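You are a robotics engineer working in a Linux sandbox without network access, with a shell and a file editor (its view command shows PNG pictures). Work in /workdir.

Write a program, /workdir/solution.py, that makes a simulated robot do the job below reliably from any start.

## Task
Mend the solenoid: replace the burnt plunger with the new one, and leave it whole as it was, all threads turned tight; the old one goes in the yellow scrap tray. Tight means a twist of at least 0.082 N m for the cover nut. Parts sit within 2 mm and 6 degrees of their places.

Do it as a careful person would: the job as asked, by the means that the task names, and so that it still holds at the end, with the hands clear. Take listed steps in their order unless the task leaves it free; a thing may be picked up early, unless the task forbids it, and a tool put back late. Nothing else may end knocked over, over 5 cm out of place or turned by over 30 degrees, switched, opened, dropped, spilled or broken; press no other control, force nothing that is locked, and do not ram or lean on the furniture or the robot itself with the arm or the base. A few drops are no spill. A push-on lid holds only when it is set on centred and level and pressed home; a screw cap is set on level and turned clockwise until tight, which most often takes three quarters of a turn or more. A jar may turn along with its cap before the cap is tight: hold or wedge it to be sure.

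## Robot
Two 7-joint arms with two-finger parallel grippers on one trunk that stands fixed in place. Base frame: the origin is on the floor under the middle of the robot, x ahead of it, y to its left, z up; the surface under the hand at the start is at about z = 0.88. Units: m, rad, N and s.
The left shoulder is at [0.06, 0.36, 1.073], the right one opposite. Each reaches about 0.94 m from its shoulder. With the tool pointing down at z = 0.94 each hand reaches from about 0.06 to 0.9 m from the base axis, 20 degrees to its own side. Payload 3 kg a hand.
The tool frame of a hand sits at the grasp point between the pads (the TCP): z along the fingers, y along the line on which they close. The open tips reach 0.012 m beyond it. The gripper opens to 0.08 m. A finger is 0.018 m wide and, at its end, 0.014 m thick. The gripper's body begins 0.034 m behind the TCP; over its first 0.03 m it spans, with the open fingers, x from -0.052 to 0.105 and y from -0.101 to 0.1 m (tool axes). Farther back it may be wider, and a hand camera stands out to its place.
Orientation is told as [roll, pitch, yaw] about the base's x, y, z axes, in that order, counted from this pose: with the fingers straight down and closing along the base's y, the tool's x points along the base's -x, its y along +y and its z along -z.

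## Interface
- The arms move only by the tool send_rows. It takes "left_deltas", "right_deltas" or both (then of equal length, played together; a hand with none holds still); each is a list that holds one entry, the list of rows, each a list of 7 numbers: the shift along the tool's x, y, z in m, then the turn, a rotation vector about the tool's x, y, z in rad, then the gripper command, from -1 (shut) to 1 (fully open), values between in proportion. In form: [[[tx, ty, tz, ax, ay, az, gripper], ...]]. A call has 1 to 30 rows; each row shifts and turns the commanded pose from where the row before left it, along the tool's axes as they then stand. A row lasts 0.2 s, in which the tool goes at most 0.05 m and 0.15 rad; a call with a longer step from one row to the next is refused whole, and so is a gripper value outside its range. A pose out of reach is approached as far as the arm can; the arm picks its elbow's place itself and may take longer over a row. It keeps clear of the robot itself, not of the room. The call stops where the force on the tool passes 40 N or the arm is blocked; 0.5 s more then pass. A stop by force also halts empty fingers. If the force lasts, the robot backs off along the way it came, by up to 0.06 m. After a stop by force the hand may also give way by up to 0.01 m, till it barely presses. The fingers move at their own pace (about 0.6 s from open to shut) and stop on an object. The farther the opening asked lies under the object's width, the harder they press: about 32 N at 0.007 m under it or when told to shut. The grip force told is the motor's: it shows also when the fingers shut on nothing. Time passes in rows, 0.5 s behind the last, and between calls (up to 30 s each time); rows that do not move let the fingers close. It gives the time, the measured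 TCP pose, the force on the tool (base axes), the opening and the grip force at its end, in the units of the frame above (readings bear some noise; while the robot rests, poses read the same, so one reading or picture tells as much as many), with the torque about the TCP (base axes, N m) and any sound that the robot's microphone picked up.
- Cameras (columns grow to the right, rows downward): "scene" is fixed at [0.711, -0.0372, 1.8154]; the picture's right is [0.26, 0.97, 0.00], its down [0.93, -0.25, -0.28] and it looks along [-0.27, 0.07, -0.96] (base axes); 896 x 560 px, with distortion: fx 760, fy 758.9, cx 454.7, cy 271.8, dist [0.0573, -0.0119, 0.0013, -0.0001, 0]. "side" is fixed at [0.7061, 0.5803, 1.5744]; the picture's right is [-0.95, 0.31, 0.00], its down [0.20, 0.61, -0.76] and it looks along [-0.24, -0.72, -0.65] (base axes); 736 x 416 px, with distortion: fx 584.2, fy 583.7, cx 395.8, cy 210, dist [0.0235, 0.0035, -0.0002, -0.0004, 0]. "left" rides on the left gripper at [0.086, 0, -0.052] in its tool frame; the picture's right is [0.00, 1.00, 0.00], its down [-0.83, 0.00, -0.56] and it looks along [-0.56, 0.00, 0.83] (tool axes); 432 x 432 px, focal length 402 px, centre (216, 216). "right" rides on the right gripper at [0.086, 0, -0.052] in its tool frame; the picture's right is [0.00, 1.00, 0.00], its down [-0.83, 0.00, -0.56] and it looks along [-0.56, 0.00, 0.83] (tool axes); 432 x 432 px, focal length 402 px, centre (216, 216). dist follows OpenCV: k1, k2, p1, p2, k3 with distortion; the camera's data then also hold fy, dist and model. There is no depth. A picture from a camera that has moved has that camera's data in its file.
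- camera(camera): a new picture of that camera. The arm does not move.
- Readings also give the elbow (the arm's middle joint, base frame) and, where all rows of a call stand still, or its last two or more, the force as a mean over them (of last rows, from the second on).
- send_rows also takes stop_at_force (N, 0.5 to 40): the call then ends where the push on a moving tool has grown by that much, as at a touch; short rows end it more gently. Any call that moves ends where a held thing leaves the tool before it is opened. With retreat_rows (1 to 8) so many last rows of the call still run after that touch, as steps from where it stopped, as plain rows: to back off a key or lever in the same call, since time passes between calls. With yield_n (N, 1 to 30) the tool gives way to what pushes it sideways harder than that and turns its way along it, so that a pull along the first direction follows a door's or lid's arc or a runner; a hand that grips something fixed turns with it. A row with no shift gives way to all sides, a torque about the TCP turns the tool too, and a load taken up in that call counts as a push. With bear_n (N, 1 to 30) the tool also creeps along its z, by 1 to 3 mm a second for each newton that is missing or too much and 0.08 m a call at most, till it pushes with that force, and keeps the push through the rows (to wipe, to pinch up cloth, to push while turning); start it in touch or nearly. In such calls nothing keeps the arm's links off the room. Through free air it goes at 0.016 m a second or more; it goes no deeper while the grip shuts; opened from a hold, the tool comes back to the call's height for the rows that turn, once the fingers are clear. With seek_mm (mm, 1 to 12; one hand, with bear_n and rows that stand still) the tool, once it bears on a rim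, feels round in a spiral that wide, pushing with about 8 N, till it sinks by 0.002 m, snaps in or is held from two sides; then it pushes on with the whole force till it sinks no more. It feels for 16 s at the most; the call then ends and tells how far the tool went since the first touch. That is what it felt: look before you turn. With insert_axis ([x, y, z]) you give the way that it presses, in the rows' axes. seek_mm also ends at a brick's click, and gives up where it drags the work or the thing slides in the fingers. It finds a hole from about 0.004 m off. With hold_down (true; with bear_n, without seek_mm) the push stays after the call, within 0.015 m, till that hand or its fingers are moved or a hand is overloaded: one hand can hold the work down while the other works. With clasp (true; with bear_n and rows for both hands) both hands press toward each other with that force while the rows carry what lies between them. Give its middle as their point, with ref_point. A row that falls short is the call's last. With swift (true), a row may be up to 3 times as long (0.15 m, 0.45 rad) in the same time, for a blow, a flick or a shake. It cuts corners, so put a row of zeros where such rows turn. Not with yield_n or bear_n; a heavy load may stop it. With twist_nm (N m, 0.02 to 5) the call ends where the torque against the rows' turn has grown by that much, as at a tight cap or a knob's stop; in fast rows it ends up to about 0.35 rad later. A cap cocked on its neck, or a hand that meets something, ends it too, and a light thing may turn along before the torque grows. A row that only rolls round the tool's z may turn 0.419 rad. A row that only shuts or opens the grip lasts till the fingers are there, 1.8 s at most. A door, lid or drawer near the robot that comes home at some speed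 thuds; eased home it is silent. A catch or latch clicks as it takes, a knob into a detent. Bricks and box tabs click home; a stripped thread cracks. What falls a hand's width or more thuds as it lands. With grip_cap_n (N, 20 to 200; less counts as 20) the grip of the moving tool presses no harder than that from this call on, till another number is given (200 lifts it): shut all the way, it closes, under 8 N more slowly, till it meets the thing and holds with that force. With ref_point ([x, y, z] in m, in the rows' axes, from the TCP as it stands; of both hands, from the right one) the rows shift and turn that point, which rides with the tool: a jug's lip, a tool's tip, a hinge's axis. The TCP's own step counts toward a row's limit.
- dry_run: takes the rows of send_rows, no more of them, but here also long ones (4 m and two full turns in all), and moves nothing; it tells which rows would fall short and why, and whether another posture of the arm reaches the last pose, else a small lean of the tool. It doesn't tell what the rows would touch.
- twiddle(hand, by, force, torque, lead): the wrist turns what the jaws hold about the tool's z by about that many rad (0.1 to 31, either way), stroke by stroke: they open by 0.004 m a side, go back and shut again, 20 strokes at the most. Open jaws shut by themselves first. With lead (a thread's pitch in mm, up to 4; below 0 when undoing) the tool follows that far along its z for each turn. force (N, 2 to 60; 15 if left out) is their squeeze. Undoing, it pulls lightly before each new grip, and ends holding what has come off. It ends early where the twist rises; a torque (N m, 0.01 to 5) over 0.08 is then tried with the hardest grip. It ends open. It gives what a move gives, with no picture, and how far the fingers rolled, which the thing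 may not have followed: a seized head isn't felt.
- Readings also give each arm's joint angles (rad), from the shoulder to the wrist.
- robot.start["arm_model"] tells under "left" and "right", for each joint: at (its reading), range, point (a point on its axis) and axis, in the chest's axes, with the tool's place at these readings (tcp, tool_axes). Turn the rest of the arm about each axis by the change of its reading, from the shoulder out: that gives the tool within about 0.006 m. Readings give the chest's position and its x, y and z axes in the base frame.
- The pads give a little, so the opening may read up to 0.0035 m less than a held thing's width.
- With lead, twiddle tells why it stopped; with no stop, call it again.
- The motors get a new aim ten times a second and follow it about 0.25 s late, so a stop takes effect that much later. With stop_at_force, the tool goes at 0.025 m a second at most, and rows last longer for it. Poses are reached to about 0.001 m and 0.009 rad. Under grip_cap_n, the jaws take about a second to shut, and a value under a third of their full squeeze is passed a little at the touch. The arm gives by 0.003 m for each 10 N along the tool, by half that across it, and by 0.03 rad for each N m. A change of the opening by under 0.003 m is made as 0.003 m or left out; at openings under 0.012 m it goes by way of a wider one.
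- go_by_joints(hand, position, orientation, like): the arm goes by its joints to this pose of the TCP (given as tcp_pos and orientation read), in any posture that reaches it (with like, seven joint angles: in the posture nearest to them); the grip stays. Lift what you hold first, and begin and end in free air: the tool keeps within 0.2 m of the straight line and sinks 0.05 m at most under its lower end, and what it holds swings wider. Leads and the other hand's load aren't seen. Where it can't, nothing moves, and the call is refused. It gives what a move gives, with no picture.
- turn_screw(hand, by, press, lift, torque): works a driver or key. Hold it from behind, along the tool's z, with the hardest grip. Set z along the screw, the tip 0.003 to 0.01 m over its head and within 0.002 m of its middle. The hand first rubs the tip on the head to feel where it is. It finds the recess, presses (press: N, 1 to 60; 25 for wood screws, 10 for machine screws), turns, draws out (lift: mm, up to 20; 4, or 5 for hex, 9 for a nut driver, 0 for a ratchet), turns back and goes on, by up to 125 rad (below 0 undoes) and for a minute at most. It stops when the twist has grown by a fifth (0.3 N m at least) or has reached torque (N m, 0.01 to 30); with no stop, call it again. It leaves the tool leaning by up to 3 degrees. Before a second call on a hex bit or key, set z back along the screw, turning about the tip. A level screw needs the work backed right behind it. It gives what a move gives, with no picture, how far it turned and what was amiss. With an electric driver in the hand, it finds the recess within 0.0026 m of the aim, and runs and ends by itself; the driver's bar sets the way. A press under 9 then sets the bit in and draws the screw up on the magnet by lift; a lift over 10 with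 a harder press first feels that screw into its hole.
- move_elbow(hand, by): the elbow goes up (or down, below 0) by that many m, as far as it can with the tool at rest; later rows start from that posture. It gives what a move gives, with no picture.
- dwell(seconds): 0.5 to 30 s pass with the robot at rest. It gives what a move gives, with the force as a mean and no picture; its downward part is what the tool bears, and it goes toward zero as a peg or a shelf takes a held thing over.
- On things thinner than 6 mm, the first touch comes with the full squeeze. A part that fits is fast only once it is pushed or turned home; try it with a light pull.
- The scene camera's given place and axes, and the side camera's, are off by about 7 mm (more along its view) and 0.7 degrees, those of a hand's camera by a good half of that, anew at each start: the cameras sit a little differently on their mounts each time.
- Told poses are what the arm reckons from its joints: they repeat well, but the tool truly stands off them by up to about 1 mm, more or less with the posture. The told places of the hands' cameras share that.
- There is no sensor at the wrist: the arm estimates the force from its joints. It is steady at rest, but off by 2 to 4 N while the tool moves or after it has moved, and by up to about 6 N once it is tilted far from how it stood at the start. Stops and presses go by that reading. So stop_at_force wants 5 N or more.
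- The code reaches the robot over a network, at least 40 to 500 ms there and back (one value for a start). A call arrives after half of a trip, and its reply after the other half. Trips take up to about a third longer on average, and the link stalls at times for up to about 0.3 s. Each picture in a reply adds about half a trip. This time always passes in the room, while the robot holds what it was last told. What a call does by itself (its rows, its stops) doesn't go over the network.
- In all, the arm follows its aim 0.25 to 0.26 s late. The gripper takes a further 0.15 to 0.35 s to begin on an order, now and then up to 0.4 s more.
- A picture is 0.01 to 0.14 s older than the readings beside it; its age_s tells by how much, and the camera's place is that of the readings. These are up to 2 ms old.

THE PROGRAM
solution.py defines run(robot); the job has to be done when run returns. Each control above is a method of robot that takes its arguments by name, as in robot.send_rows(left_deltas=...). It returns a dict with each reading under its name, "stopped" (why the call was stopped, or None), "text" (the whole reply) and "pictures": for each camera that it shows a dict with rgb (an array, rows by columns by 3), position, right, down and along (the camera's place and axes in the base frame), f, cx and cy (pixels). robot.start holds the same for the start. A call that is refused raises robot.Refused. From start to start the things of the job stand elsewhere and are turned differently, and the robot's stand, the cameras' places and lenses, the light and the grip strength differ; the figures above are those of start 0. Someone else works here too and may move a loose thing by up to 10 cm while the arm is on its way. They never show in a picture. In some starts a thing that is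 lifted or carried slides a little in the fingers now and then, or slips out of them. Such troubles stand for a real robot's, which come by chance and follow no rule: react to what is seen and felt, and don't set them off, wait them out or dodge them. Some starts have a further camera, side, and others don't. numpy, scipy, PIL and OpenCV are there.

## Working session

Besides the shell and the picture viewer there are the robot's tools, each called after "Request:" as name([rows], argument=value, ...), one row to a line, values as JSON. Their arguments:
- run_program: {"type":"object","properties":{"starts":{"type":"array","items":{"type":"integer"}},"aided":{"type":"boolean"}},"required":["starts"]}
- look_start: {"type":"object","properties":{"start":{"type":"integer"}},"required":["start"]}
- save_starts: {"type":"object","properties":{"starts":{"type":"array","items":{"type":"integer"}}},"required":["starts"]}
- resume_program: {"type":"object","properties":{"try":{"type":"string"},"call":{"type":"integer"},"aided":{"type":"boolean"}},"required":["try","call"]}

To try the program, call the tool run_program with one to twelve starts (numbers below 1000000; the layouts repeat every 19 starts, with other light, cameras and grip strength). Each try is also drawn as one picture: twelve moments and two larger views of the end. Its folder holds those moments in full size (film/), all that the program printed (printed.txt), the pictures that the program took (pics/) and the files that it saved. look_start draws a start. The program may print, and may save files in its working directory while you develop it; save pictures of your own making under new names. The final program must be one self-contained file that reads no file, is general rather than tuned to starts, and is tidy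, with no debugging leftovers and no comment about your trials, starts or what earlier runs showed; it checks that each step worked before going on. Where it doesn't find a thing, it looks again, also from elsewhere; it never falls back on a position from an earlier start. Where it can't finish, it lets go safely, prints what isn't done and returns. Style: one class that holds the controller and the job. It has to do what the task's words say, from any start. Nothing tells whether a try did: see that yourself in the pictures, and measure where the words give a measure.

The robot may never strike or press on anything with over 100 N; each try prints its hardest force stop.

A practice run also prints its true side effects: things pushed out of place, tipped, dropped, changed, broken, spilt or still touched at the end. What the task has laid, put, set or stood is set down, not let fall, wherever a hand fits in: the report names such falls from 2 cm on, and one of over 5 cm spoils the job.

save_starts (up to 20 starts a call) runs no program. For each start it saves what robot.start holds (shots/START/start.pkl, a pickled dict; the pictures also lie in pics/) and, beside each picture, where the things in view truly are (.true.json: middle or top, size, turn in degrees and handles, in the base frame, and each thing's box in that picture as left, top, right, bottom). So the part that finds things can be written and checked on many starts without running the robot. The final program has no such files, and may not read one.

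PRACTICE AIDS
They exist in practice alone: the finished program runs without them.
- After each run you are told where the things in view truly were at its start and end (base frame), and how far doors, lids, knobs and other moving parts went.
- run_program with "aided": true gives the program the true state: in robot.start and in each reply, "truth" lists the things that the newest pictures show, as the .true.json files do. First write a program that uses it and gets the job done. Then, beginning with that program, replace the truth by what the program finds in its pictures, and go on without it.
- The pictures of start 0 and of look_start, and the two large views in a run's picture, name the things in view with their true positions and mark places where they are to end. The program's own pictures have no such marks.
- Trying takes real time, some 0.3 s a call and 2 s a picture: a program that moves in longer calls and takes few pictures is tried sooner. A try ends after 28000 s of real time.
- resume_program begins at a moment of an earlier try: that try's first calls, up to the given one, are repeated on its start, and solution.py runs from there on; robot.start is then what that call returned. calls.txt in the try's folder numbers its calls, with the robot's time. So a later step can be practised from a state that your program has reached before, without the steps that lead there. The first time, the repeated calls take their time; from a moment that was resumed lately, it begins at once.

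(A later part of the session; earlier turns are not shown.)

```bash
cd /workdir; ls; wc -l src/* dev/* v/*.py; cat src/a_geom.py src/b_parts.py
```

```text
dev
lm.py
mont.py
my
pics
runs
shots
solution.py
src
start0
summ.py
v
zoom.py
   81 src/a_geom.py
   74 src/b_parts.py
  188 src/c_vision.py
  193 src/d_find.py
   88 dev/base.py
   20 dev/e1.py
   19 dev/e10.py
   28 dev/e2.py
   24 dev/e3.py
   20 dev/e4.py
   32 dev/e5.py
   18 dev/e6.py
   30 dev/e7.py
   38 dev/e8.py
  149 dev/e9.py
   36 v/dv.py
   13 v/g1.py
   33 v/g2.py
   17 v/g3.py
   48 v/g4.py
   48 v/g5.py
   10 v/g6.py
   42 v/g7.py
   11 v/n1.py
   12 v/n2.py
   20 v/n3.py
   18 v/s1.py
   12 v/t1.py
   17 v/t2.py
   16 v/t3.py
   13 v/t4.py
   21 v/t5.py
  132 v/vis0.py
 1521 total
"""Mend a solenoid: take it apart, swap its burnt plunger for the new one, and screw it together again."""
from types import SimpleNamespace as Record

import cv2
import numpy as np
from scipy.optimize import least_squares
from scipy.spatial.transform import Rotation

MM = 1e-3
TURN = 2 * np.pi
UP = np.array([0.0, 0.0, 1.0])


# ---------------------------------------------------------------- geometry

def wrap(angle, period=TURN):
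    return (angle + period / 2) % period - period / 2


def heading(angle):
    return np.stack([np.cos(angle), np.sin(angle)], -1)


def bearing(vector):
    return np.arctan2(vector[1], vector[0])


def rotation(vector):
    return Rotation.from_rotvec(vector).as_matrix()


def rotation_vector(matrix):
    return Rotation.from_matrix(matrix).as_rotvec()


def at_height(xy, z):
    xy = np.asarray(xy, float)[..., :2]
    return np.concatenate([xy, np.broadcast_to(z, xy.shape[:-1])[..., None]], -1)


def apart(a, b):
    return np.linalg.norm(np.asarray(a)[..., :2] - np.asarray(b)[..., :2], axis=-1)


def frame(origin, axes=np.eye(3)):
    return Record(t=np.array(origin, float), R=np.array(axes, float))


def upright(origin, yaw=0.0):
    return frame(origin, rotation(yaw * UP))


def outward(pose, points):
    """From the coordinates of a pose to those of its parent."""
    return points @ pose.R.T + pose.t


def inward(pose, points):
    return (points - pose.t) @ pose.R


def compose(a, b):
    return frame(outward(a, b.t), a.R @ b.R)


def relative(a, b):
    return frame(inward(a, b.t), a.R.T @ b.R)


def yaw_of(pose):
    return bearing(pose.R[:, 0])


def tilt_of(pose):
    return np.arccos(np.clip(pose.R[2, 2], -1, 1))


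def tool_axes(yaw, lean=0.0):
    """Fingers down, turned by yaw, then leaning about the closing line (above 0 the camera swings overhead)."""
    return rotation(yaw * UP) @ np.diag([-1.0, 1.0, -1.0]) @ rotation([0, lean, 0])


# ---------------------------------------------------------------- the parts, as stacks of prisms (sizes in mm)

STUDS = 38.45 * heading(np.arange(3) * TURN / 3)


def circle(radius, centre=(0, 0)):
    return radius * heading(np.linspace(0, TURN, int(np.clip(4 * radius, 20, 72)), endpoint=False)) + centre


def evenly(loop, count):
    length = np.r_[0, np.cumsum(apart(loop[1:], loop[:-1]))]
    marks = np.linspace(0, length[-1], count, endpoint=False)
    return np.c_[np.interp(marks, length, loop[:, 0]), np.interp(marks, length, loop[:, 1])]


def lugged(radius, tip, taper):
    """A disc with a tapered lug round each stud."""
    angles, flanks = np.linspace(0, TURN, 1441), np.radians(np.linspace(taper - 90, 90 - taper, 61))
    slant = np.maximum(np.cos(wrap(angles, TURN / 3)[:, None] - flanks), 1e-6)
    lug = ((STUDS[0, 0] * np.cos(flanks) + tip) / slant).min(1)
    return evenly(np.maximum(radius, lug)[:, None] * heading(angles), 150)


def oblong(length, width, corner=6):
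    directions = heading(np.linspace(0.01, TURN + 0.01, 41))
    return evenly(corner * directions + np.sign(directions) * [length / 2 - corner, width / 2 - corner], 120)


def prism(colour, bottom, top, outline, *holes, measured=True):
    return Record(colour=colour, z=np.array([bottom, top]) * MM, measured=measured and colour != 'grey',
                  loops=[outline * MM] + [hole[::-1] * MM for hole in holes])


def unmeasured(model):
    return [Record(**{**vars(solid), 'measured': False}) for solid in model]


def cover_model(z, holes):
    return [prism('gold', z, z + 3, lugged(31.3, 7.7, 18.6), *[circle(3.5, stud) for stud in STUDS if holes]),
            prism('gold', z + 3, z + 15, circle(22.5)), prism('gold', z + 15, z + 18, circle(19.8))]


def plunger_model(colour):
    return [prism('grey', 0, 36.8, circle(10)), prism(colour, 36.8, 40, circle(18.6)),
            prism('steel', 40, 41.1, circle(8.75)), prism('grey', 41.1, 62, circle(6))]


def stud_model(z, bare):
    """The three studs above a face at height z; those that aren't bare carry a nut."""
    model = []
    for number, stud in enumerate(STUDS):
        if number in bare:
            model += [prism('grey', z, z + 4, circle(3.6, stud)), prism('steel', z + 4, 92.3, circle(3.1, stud)),
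                      prism('steel', 92.3, 93.5, circle(2.3, stud))]
        else:
            model.append(prism('grey', z, 94, circle(7.2, stud)))
    return model


def part(name, colour, model, centre, period=None, **handling):
    """centre is the height of the coloured patch by which the part is first spotted."""
    return Record(name=name, colour=colour, model=model, centre=centre * MM, period=period, **handling)


SEAL_MODEL = [prism('grey', 40, 72, lugged(31.5, 7.5, 20), circle(24)),
              prism('blue', 72, 77, lugged(33.35, 7.85, 21.6), circle(23.6))]
OPEN = part('solenoid', 'blue', SEAL_MODEL + unmeasured(stud_model(77, range(3))), 75, TURN / 3)
CLOSED = part('solenoid', 'gold', SEAL_MODEL + cover_model(77, False) + stud_model(80, ()), 85, TURN / 3)
TRAY = part('scrap tray', 'yellow', [prism('yellow', 0, 27, oblong(115, 90))], 14, np.pi)
COVER = part('cover', 'gold', cover_model(0, True), 7, TURN / 3)
SHIELD = part('arc shield', 'red', [prism('red', 0, 1.2, circle(20.9)), prism('red', 1.2, 18.7, circle(9.3))], 5)
NEW = part('new plunger', 'orange', plunger_model('orange'), 40)
```

```bash
cd /workdir; cat src/c_vision.py
```

```text
# ---------------------------------------------------------------- pictures

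# hue, hue tolerance, least saturation, and a mix of R, G, B that is zero on any grey
COLOURS = {'blue': (220, 20, 0.45, (-1, 0, 1)), 'gold': (48, 12, 0.35, (0.5, 0.5, -1)),
           'red': (356, 14, 0.5, (1, -0.5, -0.5)), 'orange': (23, 10, 0.45, (1, 0, -1)),
           'yellow': (52, 10, 0.65, (0.5, 0.5, -1))}


def camera_pose(picture):
    axes = np.c_[picture['right'], picture['down'], picture['along']]
    return frame(picture['position'], Rotation.from_matrix(axes).as_matrix())


def make_view(picture, camera, tool=None, gap=0.0):
    """A picture made ready for measuring: no distortion, greys balanced, with the camera's pose."""
    f, cx, cy, rgb = picture['f'], picture['cx'] - 0.5, picture['cy'] - 0.5, picture['rgb']
    if picture.get('dist') is not None:
        lens = np.array([[f, 0, cx], [0, picture.get('fy', f), cy], [0, 0, 1]])
        rgb = cv2.undistort(rgb, lens, np.float64(picture['dist']), None, np.array([[f, 0, cx], [0, f, cy], [0, 0, 1]]))
    image = np.float32(rgb)
    some = image[::4, ::4].reshape(-1, 3)
    greys = some[(some.min(1) > 30) & (some.max(1) < 235) & (some.min(1) > 0.7 * some.max(1))]
    if len(greys) > 200:
        image /= np.median(greys / greys.mean(1, keepdims=True), 0)
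    image = cv2.GaussianBlur(image, (0, 0), 0.7)
    return Record(image=image, grey=image.mean(2), hsv=cv2.split(cv2.cvtColor(image / 255, cv2.COLOR_RGB2HSV)), maps={},
                  f=f, centre=np.array([cx, cy]), size=np.array(rgb.shape[1::-1]), camera=camera, tool=tool, gap=gap)


def colour_maps(view, colour):
    """How surely each pixel has this colour, and how strongly."""
    if colour not in view.maps:
        hue, tolerance, saturation, mix = COLOURS[colour]
        h, s, v = view.hsv
        sure = (np.clip((tolerance - np.abs(wrap(h - hue, 360))) / 4 + 0.5, 0, 1)
                * np.clip((s - saturation) / 0.15 + 0.5, 0, 1) * np.clip((v - 0.08) / 0.06, 0, 1))
        view.maps[colour] = np.float32(sure), view.image @ np.float32(mix)
    return view.maps[colour]


def project(view, points):
    local = inward(view.camera, points)
    return view.f * local[..., :2] / np.maximum(local[..., 2:], 1e-3) + view.centre


def unproject(view, pixels, z):
    ray = at_height((pixels - view.centre) / view.f, 1.0) @ view.camera.R.T
    return view.camera.t + ray * (z - view.camera.t[2]) / np.minimum(ray[..., 2:], -1e-3)


def inside(view, pixels, margin=5):
    return ((pixels > margin) & (pixels < view.size - 1 - margin)).all(-1)


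def sample(image, pixels):
    grid = np.float32(pixels).reshape(len(pixels), -1, 2)
    values = cv2.remap(image, grid, None, cv2.INTER_LINEAR, borderMode=cv2.BORDER_REPLICATE)
    return values.reshape(pixels.shape[:-1])


def finger_hulls(view):
    if view.tool is None:
        return []
    outline = ((-1, 13), (15.5, 13), (-1, -30), (20, -8), (40, -30))
    return [outward(view.tool, np.array([[x * MM, side * (view.gap / 2 + y * MM), z * MM]
                                         for x in (-9.5, 9.5) for y, z in outline])) for side in (-1, 1)]


def paint(view, hulls, canvas, value):
    for hull in hulls:
        cv2.fillConvexPoly(canvas, cv2.convexHull(np.int32(np.clip(project(view, hull), -9e3, 9e3))), value)
    return canvas


def image_normals(view, points, tangents, normals):
    pixels = project(view, points)
    along = project(view, points + 1e-4 * tangents) - pixels
    across = along[:, ::-1] * [1, -1] / (np.linalg.norm(along, axis=1, keepdims=True) + 1e-9)
    side = ((project(view, points + 1e-4 * normals) - pixels) * across).sum(1, keepdims=True)
    return pixels, across * np.sign(side)


def silhouette(solid, eye):
    """Points of a prism's outline as seen from eye, with their tangents and outward normals."""
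    near, far = solid.z[::-1] if eye[2] > np.mean(solid.z) else solid.z
    points, tangents, normals = [], [], []
    for number, loop in enumerate(solid.loops):
        tangent = at_height(np.roll(loop, -1, 0) - np.roll(loop, 1, 0), 0.0)
        tangent /= np.linalg.norm(tangent, axis=1, keepdims=True)
        normal = np.cross(tangent, UP)
        facing = ((eye[:2] - loop) * normal[:, :2]).sum(1) > 0
        points.append(at_height(loop, np.where(facing, far, near)))
        tangents.append(tangent)
        normals.append(normal)
        heights = np.arange(solid.z[0] + MM, solid.z[1] - MM, 1.2 * MM)
        for i in np.flatnonzero(facing != np.roll(facing, 1)) if number == 0 else []:
            points.append(at_height(np.tile(loop[i], (len(heights), 1)), heights))
            tangents.append(np.tile(UP, (len(heights), 1)))
            normals.append(np.tile(normal[i], (len(heights), 1)))
    return np.vstack(points), np.vstack(tangents), np.vstack(normals)


def model_edges(view, model, pose, hidden=()):
    """The model's visible colour edges, by colour: their points, pixels and normals (pointing off the colour)."""
    eye = inward(pose, view.camera.t)
    model = sorted(model, key=lambda s: (s.z[0] * np.sign(eye[2]), -apart(s.loops[0].mean(0), eye)))
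    ids = np.zeros(view.grey.shape, np.uint8)
    for number, solid in enumerate(model, 1):
        low, high = ([np.int32(16 * np.clip(project(view, outward(pose, at_height(loop, z))), -2e3, 2e3))
                      for loop in solid.loops] for z in solid.z)
        for a, b in zip(low, high):
            for wall in np.stack([a, np.roll(a, 1, 0), np.roll(b, 1, 0), b], 1):
                cv2.fillConvexPoly(ids, wall, number, cv2.LINE_8, 4)
        cv2.fillPoly(ids, high if eye[2] > solid.z[0] else low, number, cv2.LINE_8, 4)
    paint(view, [*hidden, *finger_hulls(view)], ids, 255)
    colours = np.array(['none'] + [solid.colour for solid in model] + ['none'] * (255 - len(model)))
    groups = {}
    for number, solid in enumerate(model, 1):
        if not solid.measured:
            continue
        points, tangents, normals = silhouette(solid, eye)
        pixels, across = image_normals(view, outward(pose, points), tangents @ pose.R.T, normals @ pose.R.T)
        own, near, far = (ids[tuple(np.clip(np.int32(pixels + step * across + 0.5), 0, view.size - 1).T[::-1])]
                          for step in (-1.5, 1.7, 3.5))
        free = inside(view, pixels) & (own == number) & (near < number) & (far < number)
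        for colour in COLOURS:
            if colour == solid.colour:
                keep, sign = free & (colours[near] != colour) & (colours[far] != colour), 1
            else:
                keep, sign = free & (colours[near] == colour) & (colours[far] == colour) & (solid.colour == 'steel'), -1
            if keep.any():
                groups.setdefault(colour, []).append(np.c_[points, pixels, sign * across][keep])
    return {colour: np.split(np.vstack(rows), [3, 5], axis=1) for colour, rows in groups.items()}


def strongest_step(slope, weight, offsets):
    """Per row, the offset of the peak of slope that weight favours, and whether there is one."""
    rows, last = np.arange(len(slope)), slope.shape[1] - 2
    best = np.clip((slope * weight).argmax(1), 1, last)
    found = (slope * weight)[rows, best] > 4
    for _ in range(2):
        best = np.clip(best + (slope[rows, best + 1] > slope[rows, best]) - (slope[rows, best - 1] > slope[rows, best]), 1, last)
    a, b, c = (slope[rows, best + step] for step in (-1, 0, 1))
    return offsets[best] + 0.25 * np.clip((a - c) / np.minimum(a - 2 * b + c, -1e-6), -1, 1), found & (b >= a) & (b >= c)


def match_edges(view, edges, reach):
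    """Seeks each model edge within reach pixels; gives the points, pixels and normals of those found."""
    offsets = np.arange(-reach - 2, reach + 2.1, 0.5)
    rows = [np.zeros((0, 7))]
    for colour, (points, pixels, normals) in edges.items():
        sure, strength = (sample(m, pixels[:, None] + offsets[:, None] * normals[:, None]) for m in colour_maps(view, colour))
        weight = sure[:, :-8] * (1.15 - sure[:, 8:]) * np.exp(-0.5 * (offsets[4:-4] / (reach + 1)) ** 2)
        shift, found = strongest_step(strength[:, 2:-6] - strength[:, 6:-2], weight, offsets[4:-4])
        rows.append(np.c_[points, pixels + shift[:, None] * normals, normals][found])
    return np.split(np.vstack(rows), [3, 5], axis=1)


def misfit(view, pose, matches):
    points, pixels, normals = matches
    return ((pixels - project(view, outward(pose, points))) * normals).sum(1)


def refine(view, model, guess, slack, reaches=(6, 3, 2, 2), hidden=(), start=None):
    """Fits the model's edges to the picture. slack is how far the pose may stray from guess (x, y, z, then turns).

    The pose comes back with its quality, the share of the visible edge points that lie on an edge in the picture.
    """
    pose, stiffness = start or guess, 1 / np.square(slack)
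    for reach in reaches:
        edges = model_edges(view, model, pose, hidden)
        matches = points, _, normals = match_edges(view, edges, reach)
        for _ in range(3):
            world = outward(pose, points)
            local = inward(view.camera, world)
            slope = (view.f / local[:, 2:] * np.c_[normals, -(normals * local[:, :2]).sum(1) / local[:, 2]]) @ view.camera.R.T
            jacobian = np.c_[slope, np.cross(world - pose.t, slope)]
            error = misfit(view, pose, matches)
            weighted = jacobian.T / (1 + (error / (0.35 * reach)) ** 2) ** 2
            strayed = np.r_[pose.t - guess.t, rotation_vector(pose.R @ guess.R.T)]
            step = np.linalg.solve(weighted @ jacobian + np.diag(stiffness), weighted @ error - stiffness * strayed)
            pose = frame(pose.t + step[:3], rotation(step[3:]) @ pose.R)
    visible = sum(len(group[0]) for group in edges.values())
    pose.quality = (np.abs(misfit(view, pose, matches)) < 1.2).sum() / max(visible, 40)
    pose.matches = matches
    return pose
```

```bash
cd /workdir; cat src/d_find.py; cat v/dv.py
```

```text
# ---------------------------------------------------------------- finding things

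def standing_slack(kind, height=0.002):
    return np.array([0.01, 0.01, height, 1e-3, 1e-3, 0.2 if kind.period else 1e-3])


def line_up(view, kind, guess, hidden=(), reach=36):
    """Turns and shifts the model over the picture until its outline runs along the part's colour, then fits it."""
    shifts = np.dstack(np.meshgrid(*[np.arange(-reach, reach + 1, 2.0)] * 2)).reshape(-1, 1, 2)
    best, start = 0.0, None
    for yaw in np.arange(0, kind.period, np.pi / 21) if kind.period else [0.0]:
        pose = frame(guess.t, guess.R @ rotation(yaw * UP))
        score, count = np.zeros(len(shifts)), 0
        for colour, (_, pixels, normals) in model_edges(view, kind.model, pose, hidden).items():
            sure, pixels, normals = colour_maps(view, colour)[0], pixels[::2], normals[::2]
            score += (sample(sure, pixels + shifts - 2.5 * normals) - sample(sure, pixels + shifts + 2.5 * normals)).sum(1)
            count += len(pixels)
        if score.max() / max(count, 20) > best:
            best, middle = score.max() / max(count, 20), outward(pose, kind.centre * UP)
            moved = unproject(view, project(view, middle) + shifts[score.argmax(), 0], middle[2])
            start = frame(pose.t + moved - middle, pose.R)
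    return start and refine(view, kind.model, start, standing_slack(kind), hidden=hidden)


def find_part(view, kind, table, hidden=()):
    """The places in the picture where such a part may stand on the table, the best fit first."""
    mask = cv2.morphologyEx(np.uint8(colour_maps(view, kind.colour)[0] > 0.5), cv2.MORPH_CLOSE, np.ones((3, 3)))
    _, _, stats, centres = cv2.connectedComponentsWithStats(mask)
    points = unproject(view, centres[1:], table + kind.centre)
    area = stats[1:, cv2.CC_STAT_AREA] * (inward(view.camera, points)[:, 2] / view.f) ** 2
    share = area / max(cv2.contourArea(np.float32(solid.loops[0])) for solid in kind.model if solid.colour == kind.colour)
    likely = [i for i in np.argsort(np.abs(np.log(share / 0.8)))[:6] if 0.12 < share[i] < 6 and stats[i + 1, cv2.CC_STAT_AREA] > 60]
    fits = [line_up(view, kind, frame(at_height(points[i], table)), hidden) for i in likely]
    return sorted((fit for fit in fits if fit), key=lambda fit: -fit.quality)


NUT_TOP = 11 * MM
NUT_CELL = 0.2 * MM


def plane_patch(view, pose, half, cell):
    """The log brightness of a square of the pose's xy plane; rows run along its x."""
    marks = np.arange(-round(half / cell), round(half / cell) + 1) * cell
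    pixels = project(view, outward(pose, at_height(np.dstack(np.meshgrid(marks, marks, indexing='ij')), 0.0)))
    return np.float32(np.log(sample(view.grey, pixels) + 15)), marks, pixels


def nut_pattern(cell):
    """A nut's end face, with the camera toward the last rows: a dark hole, a light ring and a gleaming chamfer."""
    marks = np.arange(-round(7 * MM / cell), round(7 * MM / cell) + 1) * cell / MM
    x, y = np.meshgrid(marks, marks, indexing='ij')
    r = np.hypot(x, y) + 1e-6
    pattern = np.select([r < 3.25, r < 5.0, r < 6.2], [-1.0, 0.45, 0.2 + 0.7 * np.maximum(x / r, 0)], 0.0)
    return cv2.GaussianBlur(np.float32(pattern), (0, 0), max(0.3 * MM / cell, 0.5))


def facing_camera(view, point):
    return upright(point, bearing(view.camera.t - point))


def nut_near(view, top, reach):
    """The middle of the upper face of a standing nut within reach of top, and how well it fits the pattern."""
    plane, pattern = facing_camera(view, top), nut_pattern(NUT_CELL)
    patch, marks, _ = plane_patch(view, plane, reach + 7 * MM, NUT_CELL)
    score = cv2.matchTemplate(patch, pattern, cv2.TM_CCOEFF_NORMED)
    peak = np.array(np.unravel_index(score.argmax(), score.shape)) + len(pattern) // 2
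    return outward(plane, at_height(marks[peak], 0.0)), score.max()


def nut_yaw(view, top):
    """The direction of a corner of a standing nut, from its six sides and the edges between them."""
    def contrast(points, tangents, normals):
        pixels, across = image_normals(view, points, tangents, normals)
        return np.log((sample(view.grey, (pixels + across)[None]) + 15) / (sample(view.grey, (pixels - across)[None]) + 15)).mean()

    def score(yaw):
        toward, total, steps = bearing(view.camera.t - top), 0.0, np.linspace(-1, 1, 7)[:, None]
        for corner in yaw + np.arange(6) * TURN / 6:
            out, side = at_height(heading(corner), 0.0), at_height(heading(corner + TURN / 12), 0.0)
            if np.cos(corner - toward) > -0.45:
                total += abs(contrast(top + 6.85 * MM * out + (3 * steps - 5.5) * MM * UP, UP, at_height(heading(toward + np.pi / 2), 0.0))) ** 0.5
            if np.cos(corner + TURN / 12 - toward) < 0:
                total += abs(contrast(top + (6 * side + 2.6 * steps * np.cross(UP, side) - 0.4 * UP) * MM, np.cross(UP, side), side)) ** 0.5
        return total

    return max(np.arange(0, TURN / 6, TURN / 144), key=score)


def find_nuts(view, table, centre, reach):
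    """The nuts that stand on the table within reach of centre, the best fit first."""
    plane, cell = facing_camera(view, at_height(centre, table + NUT_TOP)), 0.6 * MM
    patch, marks, pixels = plane_patch(view, plane, reach + 7 * MM, cell)
    pattern = nut_pattern(cell)
    rim = len(pattern) // 2
    score = cv2.matchTemplate(patch, pattern, cv2.TM_CCOEFF_NORMED) * inside(view, pixels, 10)[rim:-rim, rim:-rim]
    peaks = np.argwhere((score > 0.5) & (score == cv2.dilate(score, np.ones_like(pattern, np.uint8))))
    nuts = []
    for peak in sorted(peaks, key=lambda peak: -score[tuple(peak)])[:12]:
        top, quality = nut_near(view, outward(plane, at_height(marks[peak + rim], 0.0)), 1.5 * MM)
        if quality > 0.62:
            nuts.append(upright(top - NUT_TOP * UP, nut_yaw(view, top)))
            nuts[-1].quality = quality
    return sorted(nuts, key=lambda nut: -nut.quality)


# ---------------------------------------------------------------- the hand camera's mount

def finger_marks(gap):
    """Points on the fingers in tool axes, and the normals of their edges: pad against backing, and the tips."""
    seams = [[8.5, side * (gap / 2 / MM + 9.44), z, 0, side, 0] for side in (-1, 1) for z in np.linspace(-4, 8, 10)]
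    tips = [[8.5, side * (gap / 2 / MM + y), 10.45, 0, 0, 1] for side in (-1, 1) for y in np.linspace(3, 12.5, 10)]
    marks = np.array(seams + tips)
    return marks[:, :3] * MM, marks[:, 3:]


def finger_slopes(view, mount, shifts, offsets):
    """For each shift of the mount and each finger mark, the steepness of the picture at these offsets across the edge."""
    points, normals = finger_marks(view.gap)
    held = Record(**{**vars(view), 'camera': mount})
    _, across = image_normals(held, points, np.cross(normals, [1, 0, 0]), normals)
    pixels = project(held, points - shifts[:, None])
    spots = pixels[:, :, None] + offsets[:, None] * across[:, None]
    slope = sample(view.grey, spots + across[:, None]) - sample(view.grey, spots - across[:, None])
    return np.where(normals[:, 2:] > 0, np.abs(slope), slope) * inside(view, pixels)[..., None], pixels, across


def mount_by_fingers(views, mount):
    """Shifts the mount until the fingers appear where they are in all the pictures."""
    for span, count in ((0.012, 25), (0.0012, 13)):
        shifts = np.stack(np.meshgrid(*[np.linspace(-span, span, count)] * 3), -1).reshape(-1, 3)
        slopes = [finger_slopes(view, mount, shifts, np.arange(-1.0, 2) * (span > 0.005) * 1.5)[0].max(2) for view in views]
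        mount = frame(mount.t + shifts[np.sqrt(np.clip(slopes, 0, 60)).sum((0, 2)).argmax()], mount.R)
    return mount


def mount_by_solenoid(views, fits, mount):
    """Adjusts the mount so that the fingers and the solenoid agree in all views; gives the mount and the solenoid."""
    fingers, offsets = [], np.arange(-3, 3.1, 0.5)
    for view in views:
        slope, pixels, across = finger_slopes(view, mount, np.zeros((1, 3)), offsets)
        shift, found = strongest_step(slope[0], 0.4, offsets)
        fingers.append((finger_marks(view.gap)[0][found], (pixels[0] + shift[:, None] * across)[found], across[found]))

    def unpack(x):
        return compose(mount, frame(x[:3], rotation(x[3:6]))), upright(fits[0].t + x[6:9], yaw_of(fits[0]) + x[9])

    def errors(x):
        trial, solenoid = unpack(x)
        parts = [x[:3] / 0.003, x[3:6] / 0.006, x[10:] / (0.25 * MM)]
        for view, fit, marks, stray in zip(views, fits, fingers, x[10:].reshape(-1, 3)):
            seen = Record(**{**vars(view), 'camera': compose(view.tool, trial)})
            turned = upright(solenoid.t + stray, yaw_of(fit) + wrap(yaw_of(solenoid) - yaw_of(fit), TURN / 3))
            pixels = np.r_[misfit(seen, turned, fit.matches), misfit(seen, view.tool, marks) / 0.7]
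            parts.append(pixels / (1 + (pixels / 1.5) ** 2) ** 0.25)
        return np.concatenate(parts)

    return unpack(least_squares(errors, np.zeros(10 + 3 * len(views)), x_scale=MM).x)


# ---------------------------------------------------------------- free room on the table

MAP_CELL = 2 * MM


def map_table(views, table, centre, half=0.5):
    """Marks as bare those cells of the table's plane that are grey and look alike from one view to the next."""
    marks = np.arange(-half, half, MAP_CELL)
    cells = np.dstack(np.meshgrid(marks, marks, indexing='ij')) + centre[:2]
    grains, seen, grey = [], [], []
    for view in views:
        pixels = project(view, at_height(cells, table))
        shade = sample(cv2.GaussianBlur(np.log(view.grey + 10), (0, 0), 0.7), pixels)
        grains.append(shade - cv2.GaussianBlur(shade, (0, 0), 3))
        unhidden = cv2.erode(paint(view, finger_hulls(view), np.ones_like(view.grey), 0), np.ones((15, 15)))
        seen.append(inside(view, pixels, 8) & (sample(unhidden, pixels) > 0.5))
        grey.append(sample(view.hsv[1], pixels) < 0.22)
    votes, voters = np.zeros(cells.shape[:2]), np.zeros(cells.shape[:2])
    for i in range(len(views)):
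        for j in range(i):
            both, energy = (cv2.GaussianBlur(m, (0, 0), 4) for m in (2 * grains[i] * grains[j], grains[i] ** 2 + grains[j] ** 2))
            votes += seen[i] & seen[j] & grey[i] & grey[j] & (both > 0.55 * energy)
            voters += seen[i] & seen[j]
    bare = cv2.medianBlur(np.uint8((voters > 0) & (votes > 0.4 * voters)), 5)
    bare = cv2.morphologyEx(bare, cv2.MORPH_OPEN, np.ones((9, 9)))
    # What lies between the robot and the table's near edge is open air.
    sector = np.int32((np.arctan2(cells[..., 1], cells[..., 0]) + np.pi) / 0.02)
    distance, edge = apart(cells, np.zeros(2)), np.full(sector.max() + 1, np.inf)
    np.minimum.at(edge, sector[bare > 0], distance[bare > 0])
    air = (distance < edge[sector] + 0.01) & np.isfinite(edge[sector])
    return Record(cells=cells, bare=bare > 0, blocked=(bare == 0) & ~air,
                  room=cv2.distanceTransform(np.pad(bare, 1), cv2.DIST_L2, 5)[1:-1, 1:-1] * MAP_CELL)

import pickle,sys
exec(open('/workdir/src/a_geom.py').read())
import os
if os.path.exists('/workdir/src/b_parts.py'): exec(open('/workdir/src/b_parts.py').read())
exec(open('/workdir/src/c_vision.py').read())
if os.path.exists('/workdir/src/d_find.py'): exec(open('/workdir/src/d_find.py').read())
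np.set_printoptions(precision=2,suppress=True,linewidth=170)
_a=np.arcsin(.5627); MOUNT=frame([.0865,0,-.0517],[[0,-np.cos(_a),-np.sin(_a)],[1,0,0],[0,-np.sin(_a),np.cos(_a)]])
CALS=pickle.load(open('/workdir/v/cals2.pkl','rb'))
RUNS=['012_start%d'%i for i in (3,5,6,7,8,12,14,17,18)]
def mount(r): c=CALS[r]; return compose(MOUNT,frame(c[:3],rotation(c[3:])))
def load(r): return pickle.load(open(f'/workdir/runs/{r}/log.pkl','rb'))
def V(e,m=MOUNT):
    h=e['cam']
    if h=='scene': v=make_view(e['pic'],camera_pose(e['pic']))
    else:
        tool=frame(e['read'][h+'_tcp_pos'],Rotation.from_euler('xyz',e['read'][h+'_orientation']).as_matrix()@np.diag([-1.,1,-1]))
        v=make_view(e['pic'],compose(tool,m),tool,e['read'][h+'_finger_gap'])
    v.raw=e['pic']['rgb']; v.e=e; return v
def tr(e,name): return [t for t in e['truth'] if t['name']==name and 'centre' in t]
def truth(e,name):
    L=tr(e,name)
    if not L: return None
    t=L[0]; a=np.radians(t['yaw']+90); off={'solenoid body':.0052,'solenoid cover':.0073}.get(name,0)
    return upright(at_height(np.array(t['centre'][:2])-off*heading(a),t['foot_top_z'][0]),a)
def draw(v,model,pose,sc=2,crop=None,hidden=()):
    im=cv2.resize(v.raw,None,fx=sc,fy=sc,interpolation=cv2.INTER_CUBIC)
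    for P,U,N in model_edges(v,model,pose,hidden).values():
        for u in U: cv2.circle(im,tuple(np.int32((u+.5)*sc)),1,(255,0,255),-1)
    if crop:
        c=np.int32(project(v,outward(pose,crop[1]*UP))*sc); w=crop[0]//2; im=np.pad(im,((w,w),(w,w),(0,0))); c=np.clip(c,0,432*sc-1); im=im[c[1]:c[1]+2*w,c[0]:c[0]+2*w]
    return im
def mont(ims,cols,name='/workdir/my/m.png'):
    ims=list(ims)
    while len(ims)%cols: ims.append(ims[0]*0)
    cv2.imwrite(name,np.vstack([np.hstack(ims[i:i+cols]) for i in range(0,len(ims),cols)])[...,::-1])
```

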